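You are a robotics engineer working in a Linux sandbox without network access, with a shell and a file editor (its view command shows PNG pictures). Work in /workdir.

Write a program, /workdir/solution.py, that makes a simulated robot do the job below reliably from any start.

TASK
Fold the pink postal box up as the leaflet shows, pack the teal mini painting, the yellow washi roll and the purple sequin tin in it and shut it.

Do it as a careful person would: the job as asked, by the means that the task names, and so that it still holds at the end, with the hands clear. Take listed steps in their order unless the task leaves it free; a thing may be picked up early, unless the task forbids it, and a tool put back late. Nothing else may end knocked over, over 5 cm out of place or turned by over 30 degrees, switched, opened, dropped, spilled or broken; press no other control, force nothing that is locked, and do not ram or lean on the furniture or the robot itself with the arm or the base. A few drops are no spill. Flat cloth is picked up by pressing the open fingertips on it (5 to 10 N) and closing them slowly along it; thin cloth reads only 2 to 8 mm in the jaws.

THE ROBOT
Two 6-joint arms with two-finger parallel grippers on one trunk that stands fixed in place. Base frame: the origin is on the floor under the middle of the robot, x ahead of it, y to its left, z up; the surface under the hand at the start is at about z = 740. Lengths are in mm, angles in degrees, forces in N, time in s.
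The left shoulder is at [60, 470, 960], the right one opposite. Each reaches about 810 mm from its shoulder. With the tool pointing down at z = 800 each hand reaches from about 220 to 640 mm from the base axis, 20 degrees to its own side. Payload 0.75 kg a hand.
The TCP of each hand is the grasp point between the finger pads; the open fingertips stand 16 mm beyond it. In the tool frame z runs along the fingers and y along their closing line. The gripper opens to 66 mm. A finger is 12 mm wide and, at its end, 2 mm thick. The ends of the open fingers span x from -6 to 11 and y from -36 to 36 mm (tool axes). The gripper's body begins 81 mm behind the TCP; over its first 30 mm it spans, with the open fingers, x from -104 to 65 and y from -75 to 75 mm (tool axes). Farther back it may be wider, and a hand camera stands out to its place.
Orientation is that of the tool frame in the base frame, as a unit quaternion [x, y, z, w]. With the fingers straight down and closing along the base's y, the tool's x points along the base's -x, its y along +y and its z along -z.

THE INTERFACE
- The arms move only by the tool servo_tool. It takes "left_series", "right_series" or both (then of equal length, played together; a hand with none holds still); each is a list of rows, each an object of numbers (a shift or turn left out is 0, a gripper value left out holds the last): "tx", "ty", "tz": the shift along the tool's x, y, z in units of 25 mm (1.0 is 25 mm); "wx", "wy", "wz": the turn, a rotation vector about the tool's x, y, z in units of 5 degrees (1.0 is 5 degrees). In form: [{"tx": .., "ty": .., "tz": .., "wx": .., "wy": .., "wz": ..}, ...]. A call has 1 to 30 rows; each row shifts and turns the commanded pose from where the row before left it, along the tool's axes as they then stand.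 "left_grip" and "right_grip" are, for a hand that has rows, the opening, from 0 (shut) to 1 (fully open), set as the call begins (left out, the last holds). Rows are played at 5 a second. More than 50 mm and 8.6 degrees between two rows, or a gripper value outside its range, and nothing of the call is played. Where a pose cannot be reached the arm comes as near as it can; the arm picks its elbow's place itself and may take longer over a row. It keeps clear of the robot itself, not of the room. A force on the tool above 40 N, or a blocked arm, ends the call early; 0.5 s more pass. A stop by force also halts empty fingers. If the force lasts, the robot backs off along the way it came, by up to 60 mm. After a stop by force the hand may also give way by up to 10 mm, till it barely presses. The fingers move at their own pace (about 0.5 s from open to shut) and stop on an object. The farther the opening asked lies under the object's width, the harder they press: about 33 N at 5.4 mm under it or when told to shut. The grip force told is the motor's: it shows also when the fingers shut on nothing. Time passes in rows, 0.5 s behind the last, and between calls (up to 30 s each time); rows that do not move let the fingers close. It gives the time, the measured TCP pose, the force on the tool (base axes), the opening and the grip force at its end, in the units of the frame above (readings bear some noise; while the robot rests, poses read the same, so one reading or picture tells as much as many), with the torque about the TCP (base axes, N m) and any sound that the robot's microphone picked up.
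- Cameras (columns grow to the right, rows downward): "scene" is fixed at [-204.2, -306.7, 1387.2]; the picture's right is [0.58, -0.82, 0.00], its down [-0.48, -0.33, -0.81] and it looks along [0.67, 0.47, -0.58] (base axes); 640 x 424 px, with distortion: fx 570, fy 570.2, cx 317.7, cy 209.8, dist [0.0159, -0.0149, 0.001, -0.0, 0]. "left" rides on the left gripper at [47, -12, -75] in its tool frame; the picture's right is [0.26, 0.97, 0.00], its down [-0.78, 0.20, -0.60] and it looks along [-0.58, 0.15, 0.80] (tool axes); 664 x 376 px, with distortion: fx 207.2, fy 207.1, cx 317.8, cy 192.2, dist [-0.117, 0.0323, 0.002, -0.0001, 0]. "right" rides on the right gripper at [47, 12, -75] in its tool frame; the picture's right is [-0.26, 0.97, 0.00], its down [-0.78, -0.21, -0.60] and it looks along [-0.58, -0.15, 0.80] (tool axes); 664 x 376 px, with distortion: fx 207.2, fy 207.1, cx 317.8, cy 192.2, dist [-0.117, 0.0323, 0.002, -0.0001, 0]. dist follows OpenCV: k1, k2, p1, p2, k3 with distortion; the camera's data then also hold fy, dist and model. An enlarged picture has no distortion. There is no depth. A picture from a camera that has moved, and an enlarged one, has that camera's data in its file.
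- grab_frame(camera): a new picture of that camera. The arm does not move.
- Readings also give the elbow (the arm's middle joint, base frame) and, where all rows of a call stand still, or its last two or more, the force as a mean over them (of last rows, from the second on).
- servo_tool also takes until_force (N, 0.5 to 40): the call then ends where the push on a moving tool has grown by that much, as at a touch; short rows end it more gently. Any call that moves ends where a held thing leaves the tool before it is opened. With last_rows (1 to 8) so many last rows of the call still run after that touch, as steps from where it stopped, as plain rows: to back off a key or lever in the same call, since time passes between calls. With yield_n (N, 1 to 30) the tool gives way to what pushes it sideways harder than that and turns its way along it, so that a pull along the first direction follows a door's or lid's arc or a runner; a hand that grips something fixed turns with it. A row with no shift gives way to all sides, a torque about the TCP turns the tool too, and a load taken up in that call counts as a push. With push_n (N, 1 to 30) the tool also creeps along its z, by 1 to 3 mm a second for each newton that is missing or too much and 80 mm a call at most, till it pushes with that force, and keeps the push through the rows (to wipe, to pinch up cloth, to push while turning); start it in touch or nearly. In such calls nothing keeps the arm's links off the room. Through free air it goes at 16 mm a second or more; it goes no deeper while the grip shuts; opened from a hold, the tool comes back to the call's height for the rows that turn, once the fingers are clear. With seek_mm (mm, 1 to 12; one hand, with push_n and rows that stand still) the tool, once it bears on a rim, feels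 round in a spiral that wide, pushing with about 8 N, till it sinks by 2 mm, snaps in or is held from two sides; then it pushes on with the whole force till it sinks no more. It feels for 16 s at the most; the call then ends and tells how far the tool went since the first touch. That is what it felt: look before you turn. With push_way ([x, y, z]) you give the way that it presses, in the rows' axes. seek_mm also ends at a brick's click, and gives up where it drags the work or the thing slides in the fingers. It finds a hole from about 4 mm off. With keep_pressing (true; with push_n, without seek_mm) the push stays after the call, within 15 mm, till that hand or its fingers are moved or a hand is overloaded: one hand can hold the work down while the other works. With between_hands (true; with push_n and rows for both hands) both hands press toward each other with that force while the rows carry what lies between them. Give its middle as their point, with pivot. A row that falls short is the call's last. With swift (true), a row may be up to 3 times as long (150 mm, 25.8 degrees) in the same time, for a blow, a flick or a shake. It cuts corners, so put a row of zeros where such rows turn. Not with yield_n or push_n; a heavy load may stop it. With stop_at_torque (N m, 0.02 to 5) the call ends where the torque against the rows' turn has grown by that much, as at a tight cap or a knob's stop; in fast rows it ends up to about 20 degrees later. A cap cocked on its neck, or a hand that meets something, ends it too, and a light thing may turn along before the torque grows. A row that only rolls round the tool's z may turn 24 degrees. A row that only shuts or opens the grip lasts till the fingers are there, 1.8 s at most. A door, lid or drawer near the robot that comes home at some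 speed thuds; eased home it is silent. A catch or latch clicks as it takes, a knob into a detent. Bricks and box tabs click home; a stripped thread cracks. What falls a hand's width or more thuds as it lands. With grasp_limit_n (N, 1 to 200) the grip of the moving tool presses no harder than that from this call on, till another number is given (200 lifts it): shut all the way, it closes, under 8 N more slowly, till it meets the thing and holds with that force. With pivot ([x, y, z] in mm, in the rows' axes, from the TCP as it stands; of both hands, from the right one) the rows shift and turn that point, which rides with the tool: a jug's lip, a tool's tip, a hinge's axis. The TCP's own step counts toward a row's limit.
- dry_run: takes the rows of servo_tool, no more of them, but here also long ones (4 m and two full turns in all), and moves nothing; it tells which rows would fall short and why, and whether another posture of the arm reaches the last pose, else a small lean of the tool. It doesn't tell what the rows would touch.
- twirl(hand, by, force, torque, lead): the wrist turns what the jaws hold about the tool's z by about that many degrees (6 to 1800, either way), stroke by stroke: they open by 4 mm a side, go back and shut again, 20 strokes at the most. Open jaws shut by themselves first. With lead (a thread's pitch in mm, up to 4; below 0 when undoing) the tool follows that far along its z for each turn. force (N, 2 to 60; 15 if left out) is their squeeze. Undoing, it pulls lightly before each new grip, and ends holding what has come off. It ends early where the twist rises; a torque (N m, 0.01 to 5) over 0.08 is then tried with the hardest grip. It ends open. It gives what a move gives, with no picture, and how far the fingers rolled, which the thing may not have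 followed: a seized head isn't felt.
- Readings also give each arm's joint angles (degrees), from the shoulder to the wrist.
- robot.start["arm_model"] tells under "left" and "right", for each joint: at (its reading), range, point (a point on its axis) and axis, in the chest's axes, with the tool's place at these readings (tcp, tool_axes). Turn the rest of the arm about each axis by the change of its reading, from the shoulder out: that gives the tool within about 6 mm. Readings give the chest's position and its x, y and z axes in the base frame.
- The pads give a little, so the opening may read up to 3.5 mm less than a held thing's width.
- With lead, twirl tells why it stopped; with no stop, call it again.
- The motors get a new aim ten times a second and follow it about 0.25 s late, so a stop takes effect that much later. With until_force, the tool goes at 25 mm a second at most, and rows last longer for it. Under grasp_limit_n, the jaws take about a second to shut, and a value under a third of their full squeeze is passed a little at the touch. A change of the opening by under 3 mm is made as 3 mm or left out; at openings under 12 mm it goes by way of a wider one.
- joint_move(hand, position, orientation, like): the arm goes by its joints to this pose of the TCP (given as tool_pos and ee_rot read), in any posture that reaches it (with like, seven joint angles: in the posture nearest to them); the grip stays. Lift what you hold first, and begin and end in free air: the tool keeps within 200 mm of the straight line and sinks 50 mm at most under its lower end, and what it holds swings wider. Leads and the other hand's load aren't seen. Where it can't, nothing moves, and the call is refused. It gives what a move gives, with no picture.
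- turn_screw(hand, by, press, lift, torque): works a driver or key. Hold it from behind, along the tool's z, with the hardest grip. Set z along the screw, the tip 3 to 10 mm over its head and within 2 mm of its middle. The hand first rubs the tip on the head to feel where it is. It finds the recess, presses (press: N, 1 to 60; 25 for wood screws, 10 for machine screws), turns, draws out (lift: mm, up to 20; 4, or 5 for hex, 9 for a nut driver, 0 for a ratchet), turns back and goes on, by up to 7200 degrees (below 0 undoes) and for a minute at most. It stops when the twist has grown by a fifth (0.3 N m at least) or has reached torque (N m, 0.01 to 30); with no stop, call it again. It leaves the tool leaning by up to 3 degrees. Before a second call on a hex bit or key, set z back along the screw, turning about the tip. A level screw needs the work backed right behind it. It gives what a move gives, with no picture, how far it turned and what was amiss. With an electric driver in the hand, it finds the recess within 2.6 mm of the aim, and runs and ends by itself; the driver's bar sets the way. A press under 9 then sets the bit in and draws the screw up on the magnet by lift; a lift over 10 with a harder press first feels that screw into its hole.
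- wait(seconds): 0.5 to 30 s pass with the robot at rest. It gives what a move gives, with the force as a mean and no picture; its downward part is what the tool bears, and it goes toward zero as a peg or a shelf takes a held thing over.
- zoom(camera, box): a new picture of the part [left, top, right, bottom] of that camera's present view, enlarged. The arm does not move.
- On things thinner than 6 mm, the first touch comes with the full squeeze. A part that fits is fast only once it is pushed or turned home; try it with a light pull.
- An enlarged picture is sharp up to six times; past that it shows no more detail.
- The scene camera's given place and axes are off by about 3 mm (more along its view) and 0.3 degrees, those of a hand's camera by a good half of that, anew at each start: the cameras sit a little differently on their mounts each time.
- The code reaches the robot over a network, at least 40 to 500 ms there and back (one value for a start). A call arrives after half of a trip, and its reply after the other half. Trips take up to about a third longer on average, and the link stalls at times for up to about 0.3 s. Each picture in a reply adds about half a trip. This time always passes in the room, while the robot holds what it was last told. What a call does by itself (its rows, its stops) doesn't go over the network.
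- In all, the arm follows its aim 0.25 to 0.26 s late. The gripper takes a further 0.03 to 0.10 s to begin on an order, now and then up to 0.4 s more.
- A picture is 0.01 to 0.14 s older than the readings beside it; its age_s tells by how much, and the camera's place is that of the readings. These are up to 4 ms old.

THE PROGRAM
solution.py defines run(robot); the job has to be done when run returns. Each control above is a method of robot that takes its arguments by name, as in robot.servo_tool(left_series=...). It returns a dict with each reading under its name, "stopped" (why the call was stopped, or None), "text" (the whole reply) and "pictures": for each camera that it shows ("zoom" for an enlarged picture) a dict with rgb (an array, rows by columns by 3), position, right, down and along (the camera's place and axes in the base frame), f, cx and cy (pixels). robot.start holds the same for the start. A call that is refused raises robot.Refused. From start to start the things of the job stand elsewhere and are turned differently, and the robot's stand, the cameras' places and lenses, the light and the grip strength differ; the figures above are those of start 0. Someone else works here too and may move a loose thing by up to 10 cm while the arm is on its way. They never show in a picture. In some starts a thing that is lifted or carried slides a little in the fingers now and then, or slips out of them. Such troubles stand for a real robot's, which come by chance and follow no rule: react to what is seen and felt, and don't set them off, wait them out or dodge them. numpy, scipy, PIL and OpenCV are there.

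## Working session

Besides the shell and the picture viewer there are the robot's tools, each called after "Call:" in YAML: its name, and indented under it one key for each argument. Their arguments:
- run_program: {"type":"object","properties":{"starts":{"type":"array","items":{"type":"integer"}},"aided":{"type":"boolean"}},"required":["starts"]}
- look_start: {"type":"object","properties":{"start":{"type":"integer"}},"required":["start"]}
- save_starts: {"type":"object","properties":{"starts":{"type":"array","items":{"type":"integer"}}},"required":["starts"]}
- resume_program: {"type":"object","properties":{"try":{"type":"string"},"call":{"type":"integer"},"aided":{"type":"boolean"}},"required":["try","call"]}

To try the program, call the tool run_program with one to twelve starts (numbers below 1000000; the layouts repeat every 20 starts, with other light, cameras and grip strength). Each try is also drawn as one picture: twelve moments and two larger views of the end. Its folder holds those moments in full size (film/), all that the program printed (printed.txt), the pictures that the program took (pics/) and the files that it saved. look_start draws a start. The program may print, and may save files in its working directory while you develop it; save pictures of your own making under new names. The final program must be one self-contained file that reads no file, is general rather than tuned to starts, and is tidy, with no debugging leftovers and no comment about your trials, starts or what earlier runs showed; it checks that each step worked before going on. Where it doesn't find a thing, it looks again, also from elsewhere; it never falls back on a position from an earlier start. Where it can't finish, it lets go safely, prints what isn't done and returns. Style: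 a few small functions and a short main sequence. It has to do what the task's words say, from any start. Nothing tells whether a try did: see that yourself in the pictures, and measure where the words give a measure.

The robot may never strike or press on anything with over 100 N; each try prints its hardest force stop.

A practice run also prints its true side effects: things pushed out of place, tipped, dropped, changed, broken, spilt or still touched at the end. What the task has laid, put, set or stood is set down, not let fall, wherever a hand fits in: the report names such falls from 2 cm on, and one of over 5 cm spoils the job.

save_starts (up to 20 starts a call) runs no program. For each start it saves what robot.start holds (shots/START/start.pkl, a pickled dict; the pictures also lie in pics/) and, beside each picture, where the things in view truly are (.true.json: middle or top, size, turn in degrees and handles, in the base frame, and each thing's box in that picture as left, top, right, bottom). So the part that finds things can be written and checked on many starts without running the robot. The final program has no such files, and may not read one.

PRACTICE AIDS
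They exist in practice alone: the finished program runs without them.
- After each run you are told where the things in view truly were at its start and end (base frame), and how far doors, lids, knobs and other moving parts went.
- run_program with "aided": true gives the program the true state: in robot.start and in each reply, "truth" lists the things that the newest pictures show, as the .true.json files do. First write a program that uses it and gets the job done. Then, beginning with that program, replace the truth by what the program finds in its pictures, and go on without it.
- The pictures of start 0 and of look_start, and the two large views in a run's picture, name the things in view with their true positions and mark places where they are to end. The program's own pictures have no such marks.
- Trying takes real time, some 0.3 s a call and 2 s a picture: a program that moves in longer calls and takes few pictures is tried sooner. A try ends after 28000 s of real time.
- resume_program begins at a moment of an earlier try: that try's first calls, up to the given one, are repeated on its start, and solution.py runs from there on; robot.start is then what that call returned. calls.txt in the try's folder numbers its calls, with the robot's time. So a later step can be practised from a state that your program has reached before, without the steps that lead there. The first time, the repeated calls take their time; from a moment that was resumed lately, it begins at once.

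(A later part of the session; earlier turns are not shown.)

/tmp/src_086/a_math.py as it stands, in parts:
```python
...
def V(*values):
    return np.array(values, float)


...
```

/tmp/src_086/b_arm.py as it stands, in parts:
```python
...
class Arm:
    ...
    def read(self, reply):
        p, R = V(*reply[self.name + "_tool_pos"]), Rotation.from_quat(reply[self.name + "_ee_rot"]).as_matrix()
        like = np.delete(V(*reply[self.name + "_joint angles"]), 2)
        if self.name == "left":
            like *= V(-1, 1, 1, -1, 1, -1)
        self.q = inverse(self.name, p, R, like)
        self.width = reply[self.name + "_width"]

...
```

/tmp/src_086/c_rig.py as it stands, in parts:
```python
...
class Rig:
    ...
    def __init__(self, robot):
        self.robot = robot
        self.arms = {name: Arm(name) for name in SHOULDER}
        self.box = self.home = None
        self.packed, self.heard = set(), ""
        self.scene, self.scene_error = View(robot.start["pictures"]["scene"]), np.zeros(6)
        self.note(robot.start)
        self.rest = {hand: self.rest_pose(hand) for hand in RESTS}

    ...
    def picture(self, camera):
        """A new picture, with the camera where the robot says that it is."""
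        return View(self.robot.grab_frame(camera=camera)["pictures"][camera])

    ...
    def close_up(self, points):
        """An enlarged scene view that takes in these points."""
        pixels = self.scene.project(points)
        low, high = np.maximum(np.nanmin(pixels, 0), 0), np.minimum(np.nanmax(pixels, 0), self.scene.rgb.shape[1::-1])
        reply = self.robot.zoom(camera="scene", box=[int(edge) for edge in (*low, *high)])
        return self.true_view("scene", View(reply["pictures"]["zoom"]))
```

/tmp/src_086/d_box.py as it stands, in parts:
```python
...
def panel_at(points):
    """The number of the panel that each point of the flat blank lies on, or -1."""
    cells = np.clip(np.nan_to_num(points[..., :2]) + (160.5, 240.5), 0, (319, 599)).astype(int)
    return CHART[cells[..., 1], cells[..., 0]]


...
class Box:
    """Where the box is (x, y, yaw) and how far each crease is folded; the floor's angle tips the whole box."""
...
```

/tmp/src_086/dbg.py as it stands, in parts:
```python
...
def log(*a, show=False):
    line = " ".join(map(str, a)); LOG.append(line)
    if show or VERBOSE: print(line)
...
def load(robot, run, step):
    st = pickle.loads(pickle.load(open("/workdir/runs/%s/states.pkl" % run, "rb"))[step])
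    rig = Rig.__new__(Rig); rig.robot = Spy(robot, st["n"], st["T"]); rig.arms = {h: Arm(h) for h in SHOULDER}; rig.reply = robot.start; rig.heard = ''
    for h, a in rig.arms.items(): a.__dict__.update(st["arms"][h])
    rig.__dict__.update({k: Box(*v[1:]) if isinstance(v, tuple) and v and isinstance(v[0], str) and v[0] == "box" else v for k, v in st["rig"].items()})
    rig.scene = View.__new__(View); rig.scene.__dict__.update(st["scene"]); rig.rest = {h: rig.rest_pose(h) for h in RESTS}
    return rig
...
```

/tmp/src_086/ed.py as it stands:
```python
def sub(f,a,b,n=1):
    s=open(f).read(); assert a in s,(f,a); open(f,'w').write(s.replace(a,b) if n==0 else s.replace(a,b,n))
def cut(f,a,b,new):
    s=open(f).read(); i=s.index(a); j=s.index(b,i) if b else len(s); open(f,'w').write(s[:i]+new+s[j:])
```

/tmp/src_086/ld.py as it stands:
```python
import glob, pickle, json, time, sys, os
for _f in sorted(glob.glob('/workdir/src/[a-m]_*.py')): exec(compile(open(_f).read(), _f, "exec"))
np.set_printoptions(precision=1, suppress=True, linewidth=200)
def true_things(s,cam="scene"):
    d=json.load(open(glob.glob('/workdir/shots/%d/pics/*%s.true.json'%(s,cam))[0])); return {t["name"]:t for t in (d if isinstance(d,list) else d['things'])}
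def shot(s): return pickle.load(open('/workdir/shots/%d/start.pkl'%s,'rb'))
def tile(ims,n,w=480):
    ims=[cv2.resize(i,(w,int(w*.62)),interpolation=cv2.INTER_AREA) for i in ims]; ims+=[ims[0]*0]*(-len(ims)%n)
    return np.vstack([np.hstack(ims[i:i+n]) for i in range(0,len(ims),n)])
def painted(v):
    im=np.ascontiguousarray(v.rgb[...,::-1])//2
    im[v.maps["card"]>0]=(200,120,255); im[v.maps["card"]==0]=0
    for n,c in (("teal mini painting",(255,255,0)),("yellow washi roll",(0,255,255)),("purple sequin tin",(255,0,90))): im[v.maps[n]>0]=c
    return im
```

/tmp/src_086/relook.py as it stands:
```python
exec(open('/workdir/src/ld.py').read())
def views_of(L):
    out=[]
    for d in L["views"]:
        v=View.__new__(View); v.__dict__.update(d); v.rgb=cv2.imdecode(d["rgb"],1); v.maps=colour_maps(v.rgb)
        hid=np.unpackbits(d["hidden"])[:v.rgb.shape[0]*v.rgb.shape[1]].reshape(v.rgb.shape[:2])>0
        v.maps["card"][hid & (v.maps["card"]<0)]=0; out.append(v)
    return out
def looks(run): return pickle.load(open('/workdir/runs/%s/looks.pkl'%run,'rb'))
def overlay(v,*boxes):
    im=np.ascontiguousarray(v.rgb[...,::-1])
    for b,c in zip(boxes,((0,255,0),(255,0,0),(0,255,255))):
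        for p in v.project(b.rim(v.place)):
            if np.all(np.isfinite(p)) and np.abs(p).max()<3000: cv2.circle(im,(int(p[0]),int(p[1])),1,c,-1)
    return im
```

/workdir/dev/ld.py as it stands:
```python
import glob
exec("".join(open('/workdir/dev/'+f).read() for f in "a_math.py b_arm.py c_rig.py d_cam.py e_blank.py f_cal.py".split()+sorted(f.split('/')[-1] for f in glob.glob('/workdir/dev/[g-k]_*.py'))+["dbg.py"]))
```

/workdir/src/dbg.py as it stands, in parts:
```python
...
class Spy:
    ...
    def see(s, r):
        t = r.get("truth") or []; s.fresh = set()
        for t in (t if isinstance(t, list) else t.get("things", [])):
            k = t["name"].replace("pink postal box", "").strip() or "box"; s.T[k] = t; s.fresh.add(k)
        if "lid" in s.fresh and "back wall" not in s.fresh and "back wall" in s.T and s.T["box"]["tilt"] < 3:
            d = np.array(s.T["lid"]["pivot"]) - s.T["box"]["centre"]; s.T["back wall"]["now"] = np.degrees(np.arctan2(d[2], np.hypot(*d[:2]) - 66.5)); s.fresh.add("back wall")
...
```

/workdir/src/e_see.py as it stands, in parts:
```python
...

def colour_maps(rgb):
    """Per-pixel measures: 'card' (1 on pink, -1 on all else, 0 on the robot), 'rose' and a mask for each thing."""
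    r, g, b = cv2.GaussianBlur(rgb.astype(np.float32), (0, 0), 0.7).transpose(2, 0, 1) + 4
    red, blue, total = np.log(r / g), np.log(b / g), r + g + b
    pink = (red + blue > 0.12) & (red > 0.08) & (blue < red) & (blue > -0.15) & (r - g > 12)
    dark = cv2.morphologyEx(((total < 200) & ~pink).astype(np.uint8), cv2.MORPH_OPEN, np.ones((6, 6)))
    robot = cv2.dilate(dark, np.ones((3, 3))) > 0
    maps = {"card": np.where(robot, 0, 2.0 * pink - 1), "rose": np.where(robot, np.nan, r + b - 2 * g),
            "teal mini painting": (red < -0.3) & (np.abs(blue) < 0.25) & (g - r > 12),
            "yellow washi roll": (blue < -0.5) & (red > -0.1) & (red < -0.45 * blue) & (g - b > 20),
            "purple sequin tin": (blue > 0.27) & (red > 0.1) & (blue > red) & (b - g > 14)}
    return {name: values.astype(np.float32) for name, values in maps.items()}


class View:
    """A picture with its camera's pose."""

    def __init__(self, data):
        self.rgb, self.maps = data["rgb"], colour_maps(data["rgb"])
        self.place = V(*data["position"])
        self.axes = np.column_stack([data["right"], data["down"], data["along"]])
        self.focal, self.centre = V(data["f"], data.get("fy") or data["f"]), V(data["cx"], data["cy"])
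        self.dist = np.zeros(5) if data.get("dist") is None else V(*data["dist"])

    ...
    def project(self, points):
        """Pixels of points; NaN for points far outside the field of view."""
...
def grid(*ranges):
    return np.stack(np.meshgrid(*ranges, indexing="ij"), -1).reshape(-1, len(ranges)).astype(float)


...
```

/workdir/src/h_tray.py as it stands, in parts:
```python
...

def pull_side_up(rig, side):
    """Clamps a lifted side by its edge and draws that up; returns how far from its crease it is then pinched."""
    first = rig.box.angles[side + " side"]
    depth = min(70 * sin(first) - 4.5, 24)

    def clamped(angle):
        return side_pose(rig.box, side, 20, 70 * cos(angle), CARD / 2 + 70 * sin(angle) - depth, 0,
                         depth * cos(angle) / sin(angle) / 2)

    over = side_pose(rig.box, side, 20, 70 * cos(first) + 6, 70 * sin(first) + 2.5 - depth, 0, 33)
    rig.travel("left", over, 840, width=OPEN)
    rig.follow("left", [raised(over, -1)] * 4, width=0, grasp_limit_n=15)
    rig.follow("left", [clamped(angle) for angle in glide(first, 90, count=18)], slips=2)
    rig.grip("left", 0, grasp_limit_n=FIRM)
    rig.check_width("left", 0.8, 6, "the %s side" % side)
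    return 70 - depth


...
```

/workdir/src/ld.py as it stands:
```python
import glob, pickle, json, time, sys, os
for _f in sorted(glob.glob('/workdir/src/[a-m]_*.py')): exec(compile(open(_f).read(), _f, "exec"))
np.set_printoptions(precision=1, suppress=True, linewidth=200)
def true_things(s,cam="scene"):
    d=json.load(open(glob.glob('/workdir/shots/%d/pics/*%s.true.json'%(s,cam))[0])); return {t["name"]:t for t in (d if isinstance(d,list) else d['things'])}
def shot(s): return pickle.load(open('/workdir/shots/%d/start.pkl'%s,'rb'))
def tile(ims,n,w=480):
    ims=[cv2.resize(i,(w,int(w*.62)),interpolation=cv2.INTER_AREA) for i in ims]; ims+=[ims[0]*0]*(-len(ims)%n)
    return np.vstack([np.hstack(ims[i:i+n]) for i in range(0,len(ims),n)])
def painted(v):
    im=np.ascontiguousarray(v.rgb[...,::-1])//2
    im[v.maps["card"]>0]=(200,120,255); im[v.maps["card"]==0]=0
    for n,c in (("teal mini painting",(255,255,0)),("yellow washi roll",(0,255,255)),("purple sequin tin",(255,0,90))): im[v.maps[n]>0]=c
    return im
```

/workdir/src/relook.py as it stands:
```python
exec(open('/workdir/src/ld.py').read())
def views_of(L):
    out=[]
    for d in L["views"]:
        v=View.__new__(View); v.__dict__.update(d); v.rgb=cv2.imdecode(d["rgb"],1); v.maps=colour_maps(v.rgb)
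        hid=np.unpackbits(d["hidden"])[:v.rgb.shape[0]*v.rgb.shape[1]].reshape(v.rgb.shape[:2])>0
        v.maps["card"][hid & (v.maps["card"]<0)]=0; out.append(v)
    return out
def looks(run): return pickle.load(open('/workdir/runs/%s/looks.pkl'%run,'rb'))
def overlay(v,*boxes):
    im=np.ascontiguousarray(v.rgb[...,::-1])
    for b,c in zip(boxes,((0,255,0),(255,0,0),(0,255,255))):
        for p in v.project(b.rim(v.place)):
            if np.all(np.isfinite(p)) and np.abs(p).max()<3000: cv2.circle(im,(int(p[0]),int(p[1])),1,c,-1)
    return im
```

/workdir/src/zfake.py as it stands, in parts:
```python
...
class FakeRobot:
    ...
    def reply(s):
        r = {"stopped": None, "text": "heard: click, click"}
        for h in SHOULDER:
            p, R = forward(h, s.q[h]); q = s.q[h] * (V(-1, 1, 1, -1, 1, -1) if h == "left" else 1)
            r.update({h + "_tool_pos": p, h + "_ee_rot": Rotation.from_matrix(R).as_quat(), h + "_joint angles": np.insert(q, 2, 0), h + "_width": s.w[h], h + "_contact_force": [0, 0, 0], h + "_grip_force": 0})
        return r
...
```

View /tmp/o.png

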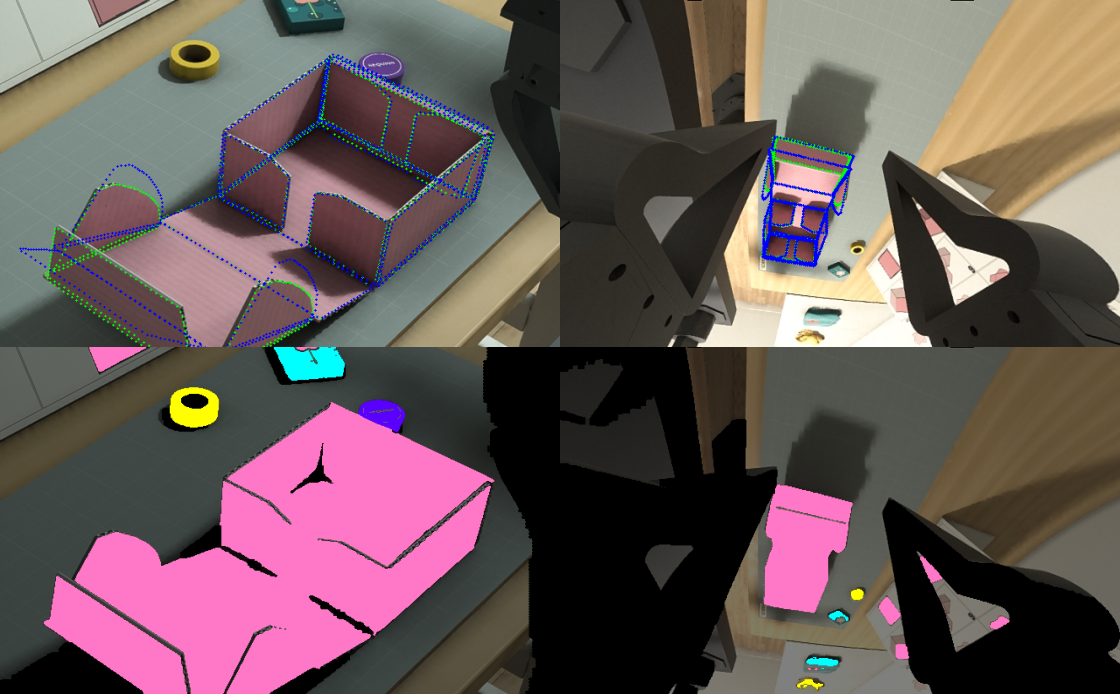

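```bash
cd /workdir/src && for s in 63 66 67 69 60 71; do echo == $s; grep -E "pull_side_up|LOOK.*S[nf]=" /workdir/runs/087_start$s/log.txt | grep -B1 -A0 pull_side_up | grep -v "^--" | sed -E 's/ (painting|roll|tin|e[fb][nf])=[^ ]*//g; s/pull_side_up//' | cut -c1-100 | grep -v ":933" | head -14; done
```

```text
== 63
[61]   LOOK [427.  125.7  -0.8] err [-0.3  0.1  0. ] Sn=24(-0)
[63] :934 L w50.6 f-7,11,8 | 
[64] :935 L w2.3 f-11,10,2 | Sn=88
[65] :936 L w1.8 f-9,8,3 | 
[85]   LOOK [389.8 241.6   1.1] err [ 0.  -0.2 -0.1] Sf=26(+0)
[87] :934 L w49.7 f-8,4,7 | box=390,243,749,1,0
[88] :935 L w7.4 f16,-6,1 e6,1,5 | box=368,244,749,1,0 Sf=65
[89] :936 L w6.2 f12,-5,3 e3,0,6 | Sf=68
FAILED [89] step 1 start_sides:1537/start_side:964/raise_side:946/:937 the far side is not in the le
[103]   LOOK [348.2 242.1   1.1] err [ 0.2  0.1 -0. ] Sf=33(-0)
[105] :934 L w41.9 f1,-2,3 | box=343,244,749,1,0
[106] :935 L w2.3 f14,-7,-3 | box=349,243,750,1,0 Sf=90
[107] :936 L w1.8 f2,-0,-5 | 
== 66
[61]   LOOK [473.5  92.3  -0.1] err [-0.1  0.4  0.1] Sn=24(-0)
[63] :934 L w54.7 f-1,1,7 | Sn=22
[64] :935 L w7.1 f-8,6,7 e-1,-2,3 | box=499,86,749,0,0 Sn=63
[65] :936 L w5.8 f-11,12,7 e3,-2,6 | Sn=68
[85]   LOOK [402.3 238.7  -0. ] err [ 0.4 -0.   0.2] Sf=25(+0)
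[87] :934 L w49.8 f5,-2,8 | 
[88] :935 L w6.8 f17,-7,0 e5,1,5 | box=381,237,749,0,0 Sf=67
[89] :936 L w6.0 f15,-6,2 e3,1,6 | Sf=69
FAILED [89] step 1 start_sides:1537/start_side:964/raise_side:946/:937 the far side is not in the le
[103]   LOOK [363.1 241.1   0.1] err [ 0.2 -0.3  0.1] Sf=33(-1)
[105] :934 L w41.8 f-9,5,4 | box=360,237,750,0,0
[106] :935 L w2.2 f15,-8,-4 | box=363,237,750,-1,0 Sn=62 Sf=89
[107] :936 L w1.9 f9,-5,-5 | 
== 67
[61]   LOOK [432.4 140.2  -1.1] err [ 0.1  0.4 -0. ] Sn=25(-0)
[63] :934 L w53.2 f-1,0,9 | B=0
[64] :935 L w0.0 f-11,10,2 | box=451,138,749,0,0
[65] :936 L w0.0 f-10,10,2 | 
FAILED [65] step 1 start_sides:1537/start_side:964/raise_side:946/:937 the near side is not in the l
[75]   LOOK [453.8 139.4  -0.3] err [0.2 0.4 0. ] Sn=25(-0)
[77] :934 L w52.1 f-0,0,8 | 
[78] :935 L w5.3 f-13,11,10 e4,-1,6 | box=474,137,749,0,0 Sn=71
[79] :936 L w4.6 f-9,9,9 e6,-0,7 | Sn=73
[99]   LOOK [390.5 237.2   0.5] err [0.  0.2 0.1] Sf=26(+0)
[101] :934 L w50.2 f13,-5,11 | 
[102] :935 L w6.3 f15,-6,3 e5,2,6 | box=372,236,749,1,0 Sf=70
[103] :936 L w5.5 f7,-2,3 e4,2,6 | 
== 69
[59]   LOOK [342.3 214.7  -1. ] err [-0.1  0.3 -0. ] Sf=24(+0)
[61] :934 L w56.0 f7,-6,9 | box=343,221,749,-1,0 Sf=22
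[62] :935 L w8.9 f16,-6,1 e6,0,2 | box=314,222,749,0,0 Sf=58
[63] :936 L w8.9 f16,-6,0 e5,0,2 | 
FAILED [63] step 1 start_sides:1537/start_side:964/raise_side:946/:937 the far side is not in the le
[73]   LOOK [297.4 215.2  -0.4] err [ 0.1  0.2 -0.1] Sf=29(-0)
[75] :934 L w42.8 f2,-3,-0 | Sf=32
[76] :935 L w2.3 f13,-7,-3 | Sf=89
[77] :936 L w1.9 f10,-6,-5 | 
[97]   LOOK [413.7 243.5  -0. ] err [ 0.  -0.3  0.2] Sn=25(+0)
[99] :934 L w52.1 f2,-3,11 | B=0
[100] :935 L w2.3 f-12,6,2 | box=415,251,749,0,0 Sn=88
[101] :936 L w1.9 f-12,6,1 | 
== 60
[58]   LOOK [447.5 249.6  -0.1] err [ 0.2 -0.   0.2] Sn=24(+0)
[60] :934 L w53.9 f-9,6,11 | Sn=21
[61] :935 L w5.3 f-12,6,12 e2,-2,6 | box=464,244,749,0,0 Sn=72
[62] :936 L w4.8 f-9,6,14 e3,-1,6 | 
[82]   LOOK [383.7 247.3   0.9] err [ 0.5 -0.1 -0. ] Sf=25(+0)
[84] :934 L w51.0 f-1,0,8 | B=0
[85] :935 L w2.4 f14,-6,-6 | Sf=87
[86] :936 L w2.0 f13,-6,-4 | 
== 71
[58]   LOOK [340.  183.3   1.1] err [0.3 0.3 0.1] Sf=25(-0)
[60] :934 L w46.9 f9,-5,4 | box=341,182,749,1,0 Sf=27
[61] :935 L w2.4 f11,-6,-3 | box=338,184,749,1,0 Sf=88
[62] :936 L w2.2 f11,-7,-2 | 
[82]   LOOK [404.6 243.2  -0.7] err [ 0.  -0.1  0.1] Sn=24(-0)
[84] :934 L w52.1 f2,-2,15 | 
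[85] :935 L w2.2 f-9,4,4 | Sn=89
[86] :936 L w2.0 f-11,6,4 | 
```

```bash
cd /workdir/src && ./lg 087_start67 16 30; sed -n '399,400p' /workdir/runs/087_start67/calls.txt | cut -c1-600; ./lg 087_start59 16 30; ./lg 087_start70 18 30
```

```text
STEP 16 pack teal mini painting call 377 clock 880.1
[381]   LOOK [399.1 220.9  -0.1] err [ 0.2  1.3 -0. ] B=16(-1) efn=82(-8) eff=81(-9)
[382]   SPOT painting [ 322. -150.] err [15.2 -7.8] roll [ 454. -276.] err [-4.7 -8.7] tin [ 445. -174.] err [ 0.3 -0.7]
[383] measure_thing:1387 R w65.9 f2,2,5
[384]   THING teal mini painting [ 307.8 -140.7  750.2   95.5] err [ 1.1  1.4 -5.8] 1
[385] aim_at:1417 R w65.9 f2,2,5
[386]   THING teal mini painting [ 307.2 -141.4  751.    93.4] err [ 0.5  0.7 -5. ] -2
[387] carry:1437 R w65.9 f2,2,6
[388] carry:1438 R w49.4 f0,-1,9
[389] carry:1441 R w49.4 f-7,-14,1 | painting=277,-22,791,65,0
[390]   THING teal mini painting [340.4 -60.3 739.8 151.5] err [ 60.5 -40.2 -51.2] 86
[391] set_down:1427 R w49.4 f-3,-17,2 e5,-2,0 | painting=222,17,772,66,0
[392] set_down:1429 R w49.4 f-4,-16,2 e5,-2,12
[393] carry:1448 R w49.4 f2,-1,-7 e-1,-3,-13 | painting=220,14,779,65,2
[394] carry:1448
[395] carry:1448 R w49.2 f2,3,4 | painting=305,-141,773,94,4
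[396] set_down:1427 R w49.2 f2,2,4 | painting=306,-143,764,94,4
[397] set_down:1429 R w49.2 f-1,-2,13 | painting=306,-143,756,93,0
[398] set_down:1430 R w56.6 f-1,-2,15
[399] set_down:1431 R w56.2 f-0,-2,-8
FAILED [399] step 16 teal mini painting pack:1503/carry:1445/set_down:1429 a pose was out of reach
399 915.7 s servo_tool
400 915.9 s zoom
STEP 16 pack teal mini painting call 360 clock 857.0
[364]   LOOK [372.  220.4  -0.8] err [ 0.   0.4 -0.2] B=17(-1)
[365]   SPOT painting [460. -40.] err [-17.2   1.8] roll [517.  44.] err [1.7 0.8] tin [487. 110.] err [-1.3  0.8]
[366] measure_thing:1387 R w66.0 f21,23,0 e-1,-2,-4
[367]   THING teal mini painting [476.8 -39.3 756.8  74.3] err [-0.5  2.6  0.8] 0
[368] aim_at:1417 R w66.0 f5,7,3
[369]   THING teal mini painting [478.2 -40.1 756.7  74. ] err [1.  1.7 0.7] 0
[370] carry:1437 R w66.0 f-16,-15,4
[371] carry:1438 R w49.5 f-7,-7,3
[372] carry:1441 R w49.5 f8,18,-5 e2,3,4 | painting=317,-3,792,-136,1
[373]   THING teal mini painting [321.    2.7 791.1  43.5] err [ 0.8 -0.6 -0.9] -1
[374] set_down:1427 R w49.5 f1,3,4 | painting=317,-3,770,-136,0
[375] set_down:1429 R w49.5 f2,4,9 | painting=316,-6,756,-136,0
[376] set_down:1430 R w55.4 f0,1,4 e0,-2,-4
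[377] set_down:1431 R w55.4 f-1,-2,-7
[378] pack:1504 R w55.4 f1,0,-8
[379]   SPOT painting [304.   8.] err [-14.3   8.7] roll [514.  41.] err [-1.3 -2.2] tin [487. 110.] err [-1.3  0.8]
[380] measure_thing:1387 L w66.0 f1,-1,6 e-2,-4,2
[381]   THING teal mini painting [318.8   2.2 756.2  43.7] err [0.5 2.9 0.2] 0
[382] aim_at:1417 L w66.0 f1,-3,5
[383]   THING teal mini painting [319.2   1.3 755.1  43.8] err [ 0.9  2.  -0.9] 0
[384] carry:1437 L w66.0 f-3,5,5 | painting=272,63,756,-134,0
[385] carry:1438 L w0.0 f2,-4,4
FAILED [385] step 16 teal mini painting pack:1499/carry:1439 the teal mini painting is not in the left hand
STEP 18 pack purple sequin tin call 431 clock 944.4
[435]   LOOK [363.9 220.6  -0.4] err [0.7 1.  0. ] B=16(-1) efn=84(-6) eff=82(-7)
[436]   SPOT tin [ 430. -184.] err [-5.2  1. ]
[437] measure_thing:1387 R w65.9 f3,2,5
[438]   THING purple sequin tin [ 437.1 -183.4  750.7    7. ] err [ 1.9  1.6 -1.3] -31
[439] aim_at:1417 R w65.9 f2,3,5
[440]   THING purple sequin tin [ 437.7 -183.7  747.    93.5] err [ 2.6  1.2 -5. ] 55
[441] carry:1437 R w65.1 f-0,1,14 e0,0,4 | tin=393,-248,748,58,0
[442] carry:1438 R w0.0 f-1,1,4
FAILED [442] step 18 purple sequin tin pack:1503/carry:1439 the purple sequin tin is not in the right hand
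```

```bash
cd /workdir/src && cat > t3.py <<'E'
exec(open('relook.py').read())
ims=[]
for n in (384,390):
    L=[l for l in looks("087_start67") if l["n"]==n][0]; v=views_of(L)[0]; ims+=[np.ascontiguousarray(v.rgb[...,::-1]),painted(v)]
cv2.imwrite('/tmp/o.png',tile(ims,2,500))
E
python3 t3.py; grep -h THING /workdir/runs/08[67]*/log.txt | sed -E 's/.*THING \w+ \w+ (\w+).*err \[(.*)\].*/\1 \2/' | awk '{if ($2*$2+$3*$3>16 || $4*$4>16) print}' | tr '\n' ';'; grep -h THING /workdir/runs/08[67]*/log.txt | wc -l
```

```text
tin  2.   0.8 -4.5;roll -1.9  0.9  6.3;roll -1.9  0.7  4.5;tin  3.   0.8 -5.9;tin  3.6 -0.1 -7.2;painting -3.3 -2.4  0.8;painting -1.5 -4.2 -0.5;roll -1.8  0.5  4.7;tin  3.8  0.8 -4.6;tin  1.9 -0.  -4.5;painting -1.9  4.2  0.1;tin  3.  -0.3 -6.7;tin  4.1  0.1 -5.6;tin  2.5  0.3 -5.3;tin  2.1 -1.4 -4.1;painting  1.1  1.4 -5.8;painting  0.5  0.7 -5. ;painting  60.5 -40.2 -51.2;painting  0.4  0.9 -5.2;painting  0.2 -0.1 -4.6;painting  58.1 -39.3 -48.4;painting  0.7  1.5 -5.3;painting  0.5  1.  -4.4;painting  59.8 -40.5 -48.1;tin  2.6  1.2 -5. ;tin  5.1  1.2 -5.9;tin  2.   0.9 -4.3;tin  2.2 -1.7 -5.6;roll -1.9  0.3  5.9;tin  2.8 -1.8 -4.6;tin  2.6 -0.2 -5.9;232
```

View /tmp/o.png

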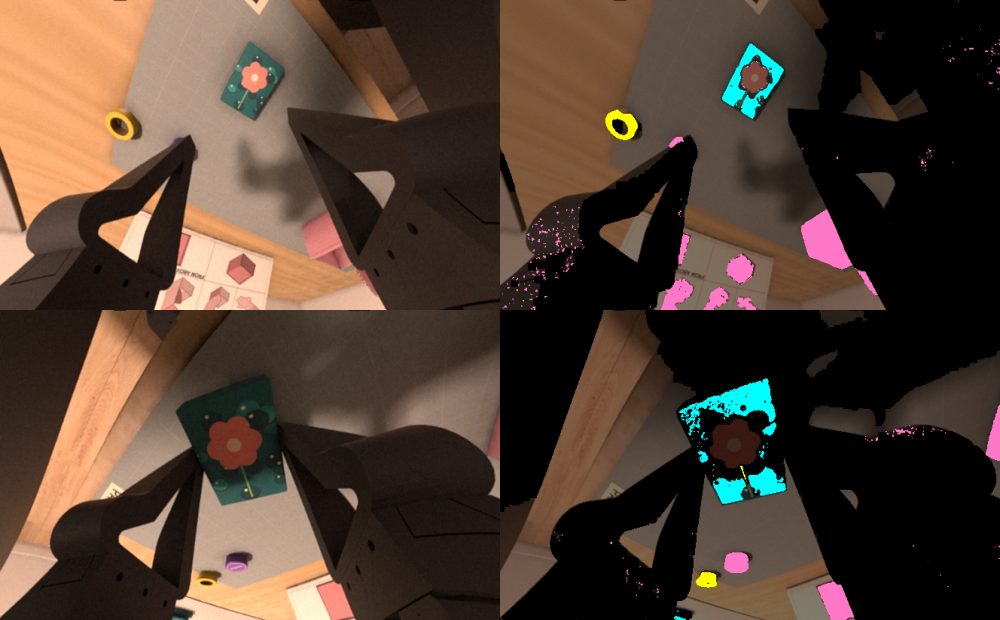

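```bash
cd /workdir/src && cat > t3.py <<'E'
exec(open('relook.py').read())
np.set_printoptions(precision=2)
def chroma(px):
    px=px.astype(float)+4; return np.median(np.log(px[:,[0,2]]/px[:,[1]]),axis=0) if len(px)>5 else V(np.nan,np.nan)
def at(v,pts):
    p=v.project(pts); h,w=v.rgb.shape[:2]; ok=np.all(np.isfinite(p),axis=1); p=p[ok].astype(int); p=p[(p[:,0]>0)&(p[:,0]<w)&(p[:,1]>0)&(p[:,1]<h)]
    return cv2.blur(v.rgb,(3,3))[p[:,1],p[:,0]]
def dark(v):
    im=cv2.blur(v.rgb,(5,5)); px=np.vstack([im[250:370,20:200].reshape(-1,3),im[250:370,480:650].reshape(-1,3)]); return px[px.sum(1)<np.percentile(px.sum(1),70)]
for run in sorted(glob.glob('/workdir/runs/08[67]*')):
    Ls=[l for l in looks(run.split('/')[-1]) if "box" in l and l["true"]]; out=[]
    for ci in range(3):
        B,C,F=[],[],[]
        for L in Ls[:12:2]:
            d=L["views"][ci]; v=View.__new__(View); v.__dict__.update(d); v.rgb=cv2.imdecode(d["rgb"],1); b=Box(*L["true"]); h=Box(*Ls[0]["true"])
            px=at(v,h.at(grid(range(-160,140,10),range(-400,-230,10),[0]))); B.append(chroma(px[px.sum(1)>200])); px=at(v,b.at(grid(range(-40,41,5),range(-50,51,5),[3]))); C.append(chroma(px[px.sum(1)>200])); F.append(chroma(dark(v)) if ci else V(0,0))
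        out.append("B%s C%s"%(np.nanmedian(B,0),np.nanmedian(C,0))+(" F%s~%.2f"%(np.nanmedian(F,0),np.nanstd(F,0).max()) if ci else ""))
    print(run[-2:],*out,sep=" |")
E
python3 t3.py 2>/dev/null | sed 's/0\././g; s/  */ /g'
```

```text
19 |B[-.07 -.01] C[.29 .06] |B[-.05 -.02] C[.27 .06] F[ .02 -.02]~.01 |B[-.07 -.01] C[.28 .07] F[ .02 -.04]~.02
42 |B[ .02 -.14] C[ .38 -.06] |B[ .01 -.12] C[ .33 -.04] F[ .08 -.16]~.02 |B[-.02 -.09] C[nan nan] F[ .07 -.15]~.01
44 |B[-.05 -.05] C[.32 .04] |B[ . -.07] C[.32 . ] F[ .06 -.09]~.02 |B[-.05 -.04] C[nan nan] F[ .03 -.07]~.01
45 |B[-.06 -.06] C[.28 .02] |B[-.05 -.05] C[.3 .03] F[ .03 -.08]~.02 |B[-.08 -.03] C[.27 .04] F[ . -.06]~.02
52 |B[-.02 -.12] C[ .33 -.04] |B[-.01 -.1 ] C[ .33 -.03] F[ .05 -.13]~.02 |B[-.02 -.1 ] C[ .33 -.03] F[ .08 -.15]~.01
53 |B[-.08 -.02] C[.27 .05] |B[-.05 -.05] C[.17 .02] F[ .01 -.07]~.02 |B[-.04 -.06] C[nan nan] F[ .03 -.1 ]~.02
56 |B[-.02 -.07] C[.34 .02] |B[-.05 -.05] C[.28 .02] F[ .02 -.07]~.02 |B[-.05 -.01] C[nan nan] F[ .03 -.04]~.01
57 |B[-.05 -.03] C[.3 .08] |B[-.03 -.03] C[.3 .06] F[ .03 -.03]~.02 |B[-.06 -.01] C[.29 .07] F[ .03 -.01]~.03
59 |B[-.06 -.04] C[.29 .03] |B[-.02 -.07] C[.3 .01] F[ .06 -.1 ]~.00 |B[-.04 -.05] C[nan nan] F[ .06 -.1 ]~.02
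60 |B[-.03 -.06] C[.33 .02] |B[-.03 -.08] C[.31 .01] F[ .07 -.12]~.00 |B[-.01 -.08] C[.32 . ] F[ .1 -.13]~.03
62 |B[-.12 -.04] C[.23 .04] |B[-.02 -.08] C[ .27 -. ] F[ .08 -.13]~.00 |B[-.04 -.08] C[.29 .01] F[ .04 -.1 ]~.01
63 |B[-.1 -.02] C[.25 .05] |B[-.06 -.03] C[.27 .05] F[ .03 -.06]~.00 |B[-.08 . ] C[.27 .08] F[ . -.02]~.01
66 |B[-.05 -.02] C[.31 .07] |B[-.08 -.02] C[.27 .06] F[ . -.04]~.00 |B[-.02 -.05] C[.31 .04] F[ .07 -.07]~.02
67 |B[-.06 -.02] C[.29 .05] |B[-.04 -.03] C[.3 .04] F[ .06 -.07]~.00 |B[ .16 -.14] C[ .5 -.06] F[ .3 -.2]~.02
69 |B[-.05 -.03] C[.3 .06] |B[-.09 -. ] C[.24 .07] F[ . -.02]~.00 |B[-.07 -.05] C[nan nan] F[ .02 -.09]~.02
70 |B[-.05 -.04] C[.32 .05] |B[-.02 -.05] C[.33 .03] F[ .07 -.07]~.00 |B[-.02 -.07] C[.33 .01] F[ .09 -.12]~.04
71 |B[-.06 .01] C[.3 .1] |B[-.08 -. ] C[.23 .08] F[ . -.02]~.00 |B[-.08 -. ] C[.28 .08] F[.02 . ]~.02
77 |B[-.02 -.06] C[ .04 -.03] |B[ .01 -.07] C[.35 .01] F[ .11 -.11]~.00 |B[-.02 -.06] C[.32 .02] F[ .08 -.09]~.02
```

Call:
save_starts:
  starts: [100,101,102,103,104,105,106,107,108,109,110,111,112,113,114,115,116,117,118,119]

```text
shots/100: start.pkl, pics/000_scene.true.json, pics/000_right.true.json, pics/000_left.true.json
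shots/101: start.pkl, pics/000_scene.true.json, pics/000_right.true.json, pics/000_left.true.json
shots/102: start.pkl, pics/000_scene.true.json, pics/000_right.true.json, pics/000_left.true.json
shots/103: start.pkl, pics/000_scene.true.json, pics/000_right.true.json, pics/000_left.true.json
shots/104: start.pkl, pics/000_scene.true.json, pics/000_right.true.json, pics/000_left.true.json
shots/105: start.pkl, pics/000_scene.true.json, pics/000_right.true.json, pics/000_left.true.json
shots/106: start.pkl, pics/000_scene.true.json, pics/000_right.true.json, pics/000_left.true.json
shots/107: start.pkl, pics/000_scene.true.json, pics/000_right.true.json, pics/000_left.true.json
shots/108: start.pkl, pics/000_scene.true.json, pics/000_right.true.json, pics/000_left.true.json
shots/109: start.pkl, pics/000_scene.true.json, pics/000_right.true.json, pics/000_left.true.json
shots/110: start.pkl, pics/000_scene.true.json, pics/000_right.true.json, pics/000_left.true.json
shots/111: start.pkl, pics/000_scene.true.json, pics/000_right.true.json, pics/000_left.true.json
shots/112: start.pkl, pics/000_scene.true.json, pics/000_right.true.json, pics/000_left.true.json
shots/113: start.pkl, pics/000_scene.true.json, pics/000_right.true.json, pics/000_left.true.json
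shots/114: start.pkl, pics/000_scene.true.json, pics/000_right.true.json, pics/000_left.true.json
shots/115: start.pkl, pics/000_scene.true.json, pics/000_right.true.json, pics/000_left.true.json
shots/116: start.pkl, pics/000_scene.true.json, pics/000_right.true.json, pics/000_left.true.json
shots/117: start.pkl, pics/000_scene.true.json, pics/000_right.true.json, pics/000_left.true.json
shots/118: start.pkl, pics/000_scene.true.json, pics/000_right.true.json, pics/000_left.true.json
shots/119: start.pkl, pics/000_scene.true.json, pics/000_right.true.json, pics/000_left.true.json
```

Call:
save_starts:
  starts: [120,121,122,123,124,125,126,127,128,129,130,131,132,133,134,135,136,137,138,139]

```text
shots/120: start.pkl, pics/000_scene.true.json, pics/000_right.true.json, pics/000_left.true.json
shots/121: start.pkl, pics/000_scene.true.json, pics/000_right.true.json, pics/000_left.true.json
shots/122: start.pkl, pics/000_scene.true.json, pics/000_right.true.json, pics/000_left.true.json
shots/123: start.pkl, pics/000_scene.true.json, pics/000_right.true.json, pics/000_left.true.json
shots/124: start.pkl, pics/000_scene.true.json, pics/000_right.true.json, pics/000_left.true.json
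shots/125: start.pkl, pics/000_scene.true.json, pics/000_right.true.json, pics/000_left.true.json
shots/126: start.pkl, pics/000_scene.true.json, pics/000_right.true.json, pics/000_left.true.json
shots/127: start.pkl, pics/000_scene.true.json, pics/000_right.true.json, pics/000_left.true.json
shots/128: start.pkl, pics/000_scene.true.json, pics/000_right.true.json, pics/000_left.true.json
shots/129: start.pkl, pics/000_scene.true.json, pics/000_right.true.json, pics/000_left.true.json
shots/130: start.pkl, pics/000_scene.true.json, pics/000_right.true.json, pics/000_left.true.json
shots/131: start.pkl, pics/000_scene.true.json, pics/000_right.true.json, pics/000_left.true.json
shots/132: start.pkl, pics/000_scene.true.json, pics/000_right.true.json, pics/000_left.true.json
shots/133: start.pkl, pics/000_scene.true.json, pics/000_right.true.json, pics/000_left.true.json
shots/134: start.pkl, pics/000_scene.true.json, pics/000_right.true.json, pics/000_left.true.json
shots/135: start.pkl, pics/000_scene.true.json, pics/000_right.true.json, pics/000_left.true.json
shots/136: start.pkl, pics/000_scene.true.json, pics/000_right.true.json, pics/000_left.true.json
shots/137: start.pkl, pics/000_scene.true.json, pics/000_right.true.json, pics/000_left.true.json
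shots/138: start.pkl, pics/000_scene.true.json, pics/000_right.true.json, pics/000_left.true.json
shots/139: start.pkl, pics/000_scene.true.json, pics/000_right.true.json, pics/000_left.true.json
```

Call:
save_starts:
  starts: [140,141,142,143,144,145,146,147,148,149,150,151,152,153,154,155,156,157,158,67]

```text
shots/140: start.pkl, pics/000_scene.true.json, pics/000_right.true.json, pics/000_left.true.json
shots/141: start.pkl, pics/000_scene.true.json, pics/000_right.true.json, pics/000_left.true.json
shots/142: start.pkl, pics/000_scene.true.json, pics/000_right.true.json, pics/000_left.true.json
shots/143: start.pkl, pics/000_scene.true.json, pics/000_right.true.json, pics/000_left.true.json
shots/144: start.pkl, pics/000_scene.true.json, pics/000_right.true.json, pics/000_left.true.json
shots/145: start.pkl, pics/000_scene.true.json, pics/000_right.true.json, pics/000_left.true.json
shots/146: start.pkl, pics/000_scene.true.json, pics/000_right.true.json, pics/000_left.true.json
shots/147: start.pkl, pics/000_scene.true.json, pics/000_right.true.json, pics/000_left.true.json
shots/148: start.pkl, pics/000_scene.true.json, pics/000_right.true.json, pics/000_left.true.json
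shots/149: start.pkl, pics/000_scene.true.json, pics/000_right.true.json, pics/000_left.true.json
shots/150: start.pkl, pics/000_scene.true.json, pics/000_right.true.json, pics/000_left.true.json
shots/151: start.pkl, pics/000_scene.true.json, pics/000_right.true.json, pics/000_left.true.json
shots/152: start.pkl, pics/000_scene.true.json, pics/000_right.true.json, pics/000_left.true.json
shots/153: start.pkl, pics/000_scene.true.json, pics/000_right.true.json, pics/000_left.true.json
shots/154: start.pkl, pics/000_scene.true.json, pics/000_right.true.json, pics/000_left.true.json
shots/155: start.pkl, pics/000_scene.true.json, pics/000_right.true.json, pics/000_left.true.json
shots/156: start.pkl, pics/000_scene.true.json, pics/000_right.true.json, pics/000_left.true.json
shots/157: start.pkl, pics/000_scene.true.json, pics/000_right.true.json, pics/000_left.true.json
shots/158: start.pkl, pics/000_scene.true.json, pics/000_right.true.json, pics/000_left.true.json
shots/67: start.pkl, pics/000_scene.true.json, pics/000_right.true.json, pics/000_left.true.json
```

```bash
cd /workdir/src && cat > t3.py <<'E'
exec(open('relook.py').read())
np.set_printoptions(precision=2)
def chroma(px):
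    px=px.astype(float)+4; return V(*np.median(np.log(px[:,[0,2]]/px[:,[1]]),axis=0),np.median(px.sum(1))) if len(px)>5 else V(np.nan,np.nan,np.nan)
def at(v,pts):
    p=v.project(pts); h,w=v.rgb.shape[:2]; ok=np.all(np.isfinite(p),axis=1); p=p[ok].astype(int); p=p[(p[:,0]>0)&(p[:,0]<w)&(p[:,1]>0)&(p[:,1]<h)]
    return cv2.blur(v.rgb,(3,3))[p[:,1],p[:,0]]
def dark(v):
    im=cv2.blur(v.rgb,(5,5)); px=np.vstack([im[250:370,20:200].reshape(-1,3),im[250:370,480:650].reshape(-1,3)]); return px[px.sum(1)<np.percentile(px.sum(1),70)]
R={}
S=sorted(int(s) for s in os.listdir('/workdir/shots'))
for s in S:
    P=shot(s)["pictures"]; b=true_things(s)["pink postal box"]; b=Box((*b["centre"][:2],b["yaw"])); v=View(P["scene"])
    flat=grid(range(-140,141,7),range(-210,321,7),[3]); px=at(v,b.at(flat[panel_at(flat)>=0])); px=px[px.sum(1)>0.7*np.percentile(px.sum(1),80)]
    bd=at(v,b.at(grid([-160,-150,150],range(-400,400,5),[0]))); bd=bd[bd.sum(1)>0.7*np.percentile(bd.sum(1),80)]
    R[s]=np.r_[chroma(px),chroma(bd),chroma(dark(View(P["left"]))),chroma(dark(View(P["right"])))]
A=np.array([R[s] for s in S]); print(len(S)); print(np.nanpercentile(A,[0,5,50,95,100],axis=0))
m=np.nanmedian(A,0); out=[]
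for s in S:
    d=np.abs(R[s]-m)/np.tile([.12,.12,1],4); d[2::3]=np.abs(np.log(R[s][2::3]/m[2::3]))/[.3,.3,.6,.6]
    if np.nanmax(d)>1: print(s,R[s]); out.append((s,["scene","scene","left","right"][np.nanargmax(d)//3]))
print({(c,P[c]["rgb"].shape) for s in S for P in [shot(s)["pictures"]] for c in P})
cv2.imwrite('/tmp/o.png',tile([cv2.putText(np.ascontiguousarray(shot(s)["pictures"][c]["rgb"][...,::-1]),str(s),(10,40),0,1.3,(0,255,255),3) for s,c in out[:16]],4,300))
E
python3 t3.py 2>/dev/null | sed 's/0\././g; s/  */ /g'
```

```text
100
[[ .14 -.07 316.5 -.21 -.24 222.5 -.03 -.21 85. -.05 -.24 71. ]
 [ .25 -.04 395.8 -.08 -.14 325.95 . -.15 9.9 -. -.19 8.95]
 [ .31 .01 475.5 -.03 -.07 41. .05 -.08 11. .05 -.11 101.5 ]
 [ .36 .07 562.95 .04 -.01 485.95 .12 -.03 137.1 .12 -.03 126.05]
 [ .4 .1 634. .12 .02 519. .15 . 213. .29 . 135. ]]
0 [ .33 -.01 494. -.02 -.09 425. .08 -.15 101. .15 -.23 103. ]
2 [ .14 .1 459. -.21 .02 40. .07 -.11 113. .03 -.1 107. ]
11 [ .31 .01 502. .12 -.24 416.5 .07 -.11 121. .06 -.13 78. ]
67 [ .29 .04 436. -.06 -.03 379. .05 -.06 106. .29 -.21 103. ]
109 [ .35 -.01 397. .07 -.16 256.5 .05 -.13 12. .08 -.13 103. ]
110 [ .23 .04 634. .01 -.11 516. . -.06 213. .02 -.1 135. ]
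116 [ .3 .05 51. -.05 -.01 453. .03 -.03 103. .19 -.14 89. ]
121 [ .33 -.06 443. -.01 -.14 392. .07 -.16 132. .16 -.24 101. ]
131 [ .34 -.02 476. .01 -.09 288. .06 -.1 103. .09 -.16 85. ]
137 [ .31 .01 447. .07 -.17 261. .02 -.04 134. -.03 -.07 105. ]
142 [ .37 -.07 347. .02 -.14 325. .11 -.18 91. .11 -.19 86. ]
144 [ .3 .03 316.5 -.08 -.03 358. . -.03 97. . -.04 108. ]
146 [ .3 -.04 557. -.03 -.11 519. .15 -.21 112. .09 -.2 127. ]
157 [ .35 . 448. .1 -.09 222.5 .02 -.06 139. .03 -.02 118. ]
{('left', (376, 664, 3)), ('right', (376, 664, 3)), ('scene', (424, 640, 3))}
```

View /tmp/o.png

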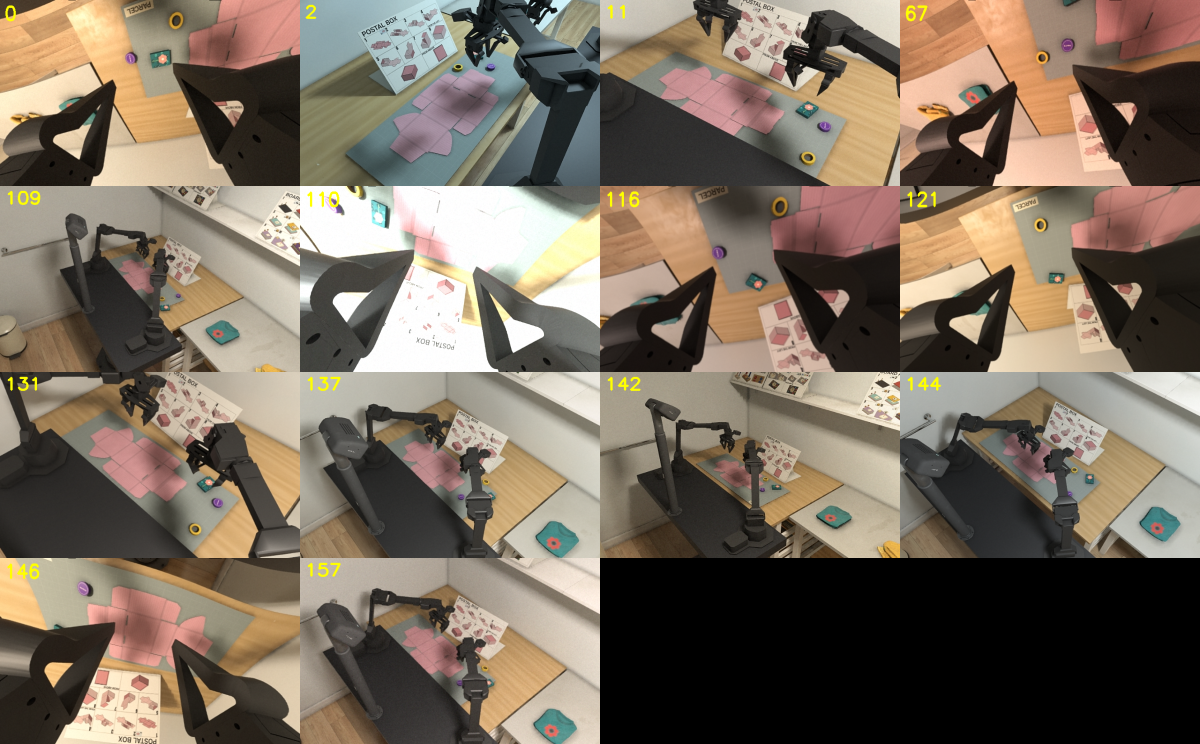

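```bash
cd /workdir/src && cat > t1.py <<'E'
exec(open('t3.py').read().split("R={}")[0])
S=sorted(int(s) for s in os.listdir('/workdir/shots'))
def est(rgb,lo,hi):
    px=cv2.blur(rgb.astype(np.float32),(7,7)).reshape(-1,3); t=px.sum(1); a,b=np.percentile(t,(lo,hi)); px=px[(t>=a)&(t<=b)]
    return np.median(np.log(px[:,[0,2]]/px[:,[1]]),axis=0)
for cam in ("scene","left","right"):
    C=[];E_={k:[] for k in ((0,8),(2,15),(10,25))}
    for s in S:
        P=shot(s)["pictures"]; b=true_things(s)["pink postal box"]; b=Box((*b["centre"][:2],b["yaw"])); v=View(P[cam])
        flat=grid(range(-50,51,4),range(-180,281,4),[3]); px=at(v,b.at(flat)); px=px[(px.sum(1)>250)&(px.max(1)<245)]; C.append(chroma(px)[:2] if len(px)>200 else V(np.nan,np.nan))
        for k in E_: E_[k].append(est(v.rgb,*k))
    C=np.array(C); print(cam,np.nanmedian(C,0),np.nanstd(C,0),np.isfinite(C[:,0]).sum())
    for k,e in E_.items():
        e=np.array(e)
        for g in (0.7,1): d=C-g*e; print("  ",k,g,np.median(e,0),np.nanmedian(d,0),np.nanstd(d,0),np.nanmax(np.abs(d-np.nanmedian(d,0)),0))
E
sed -i 's/precision=2/precision=3/' t3.py; python3 t1.py
```

```text
scene [0.317 0.007] [0.036 0.035] 100
   (0, 8) 0.7 [ 0.024 -0.055] [0.3   0.047] [0.014 0.017] [0.031 0.043]
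   (0, 8) 1 [ 0.024 -0.055] [0.295 0.064] [0.019 0.025] [0.074 0.072]
   (2, 15) 0.7 [ 0.019 -0.034] [0.304 0.033] [0.013 0.017] [0.029 0.046]
   (2, 15) 1 [ 0.019 -0.034] [0.302 0.047] [0.015 0.024] [0.044 0.066]
   (10, 25) 0.7 [ 0.015 -0.028] [0.308 0.027] [0.016 0.019] [0.085 0.112]
   (10, 25) 1 [ 0.015 -0.028] [0.305 0.034] [0.017 0.027] [0.127 0.186]
left [0.312 0.012] [0.033 0.033] 99
   (0, 8) 0.7 [ 0.066 -0.109] [0.265 0.085] [0.014 0.006] [0.043 0.015]
   (0, 8) 1 [ 0.066 -0.109] [0.248 0.115] [0.021 0.016] [0.063 0.052]
   (2, 15) 0.7 [ 0.067 -0.104] [0.264 0.084] [0.013 0.006] [0.04  0.016]
   (2, 15) 1 [ 0.067 -0.104] [0.246 0.113] [0.018 0.014] [0.052 0.048]
   (10, 25) 0.7 [ 0.056 -0.089] [0.273 0.074] [0.013 0.007] [0.04  0.026]
   (10, 25) 1 [ 0.056 -0.089] [0.257 0.1  ] [0.017 0.014] [0.048 0.042]
right [0.323 0.009] [0.043 0.039] 100
   (0, 8) 0.7 [ 0.059 -0.115] [0.286 0.089] [0.013 0.011] [0.034 0.035]
   (0, 8) 1 [ 0.059 -0.115] [0.267 0.119] [0.026 0.026] [0.09  0.073]
   (2, 15) 0.7 [ 0.059 -0.109] [0.282 0.086] [0.012 0.01 ] [0.028 0.03 ]
   (2, 15) 1 [ 0.059 -0.109] [0.263 0.114] [0.022 0.022] [0.081 0.062]
   (10, 25) 0.7 [ 0.055 -0.122] [0.283 0.094] [0.013 0.01 ] [0.029 0.03 ]
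   (10, 25) 1 [ 0.055 -0.122] [0.265 0.129] [0.018 0.018] [0.054 0.047]
```

```bash
cd /workdir/src && python3 - <<'E'
exec(open('ed.py').read())
sub('e_see.py','''def colour_maps(rgb):''','''def white_balance(rgb):
    """Gains that take out a camera's colour cast; the darkest part of its picture is the grey robot."""
    pixels = cv2.blur(rgb.astype(np.float32), (7, 7)).reshape(-1, 3) + 0.5
    dark = pixels[np.argsort(pixels.sum(axis=1))[len(pixels) // 50:len(pixels) // 7]]
    return (V(1.03, 1, 0.94) / np.median(dark / dark[:, 1:2], axis=0)) ** 0.7


def colour_maps(rgb):''')
sub('e_see.py','''    def __init__(self, data):
        self.rgb, self.maps = data["rgb"], colour_maps(data["rgb"])''','''    def __init__(self, data, gains=1):
        self.rgb, self.maps = data["rgb"], colour_maps(data["rgb"] * gains)''')
sub('c_rig.py','''        self.scene, self.scene_error =''','''        self.gains = {camera: white_balance(data["rgb"]) for camera, data in robot.start["pictures"].items()}
        self.scene, self.scene_error =''')
sub('c_rig.py','''["pictures"][camera])''','''["pictures"][camera], self.gains[camera])''')
sub('c_rig.py','''View(reply["pictures"]["zoom"])''','''View(reply["pictures"]["zoom"], self.gains["scene"])''')
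sub('dbg.py',"rig.heard = ''","rig.heard = ''; rig.gains = {c: white_balance(cv2.imread('/workdir/runs/%s/pics/000_%s.png' % (run, c))[..., ::-1]) for c in ('scene', 'left', 'right')} if 'gains' not in st['rig'] else None")
E
ls /workdir/runs/087_start67/pics | head -8; du -sh /workdir/runs; df -h /workdir | tail -1; nproc
```

```text
000_left.json
000_left.png
000_right.json
000_right.png
000_scene.json
000_scene.png
003_scene.json
003_scene.png
4.4G	/workdir/runs
/dev/vda        252G  6.2G   76G   8% /
2
```

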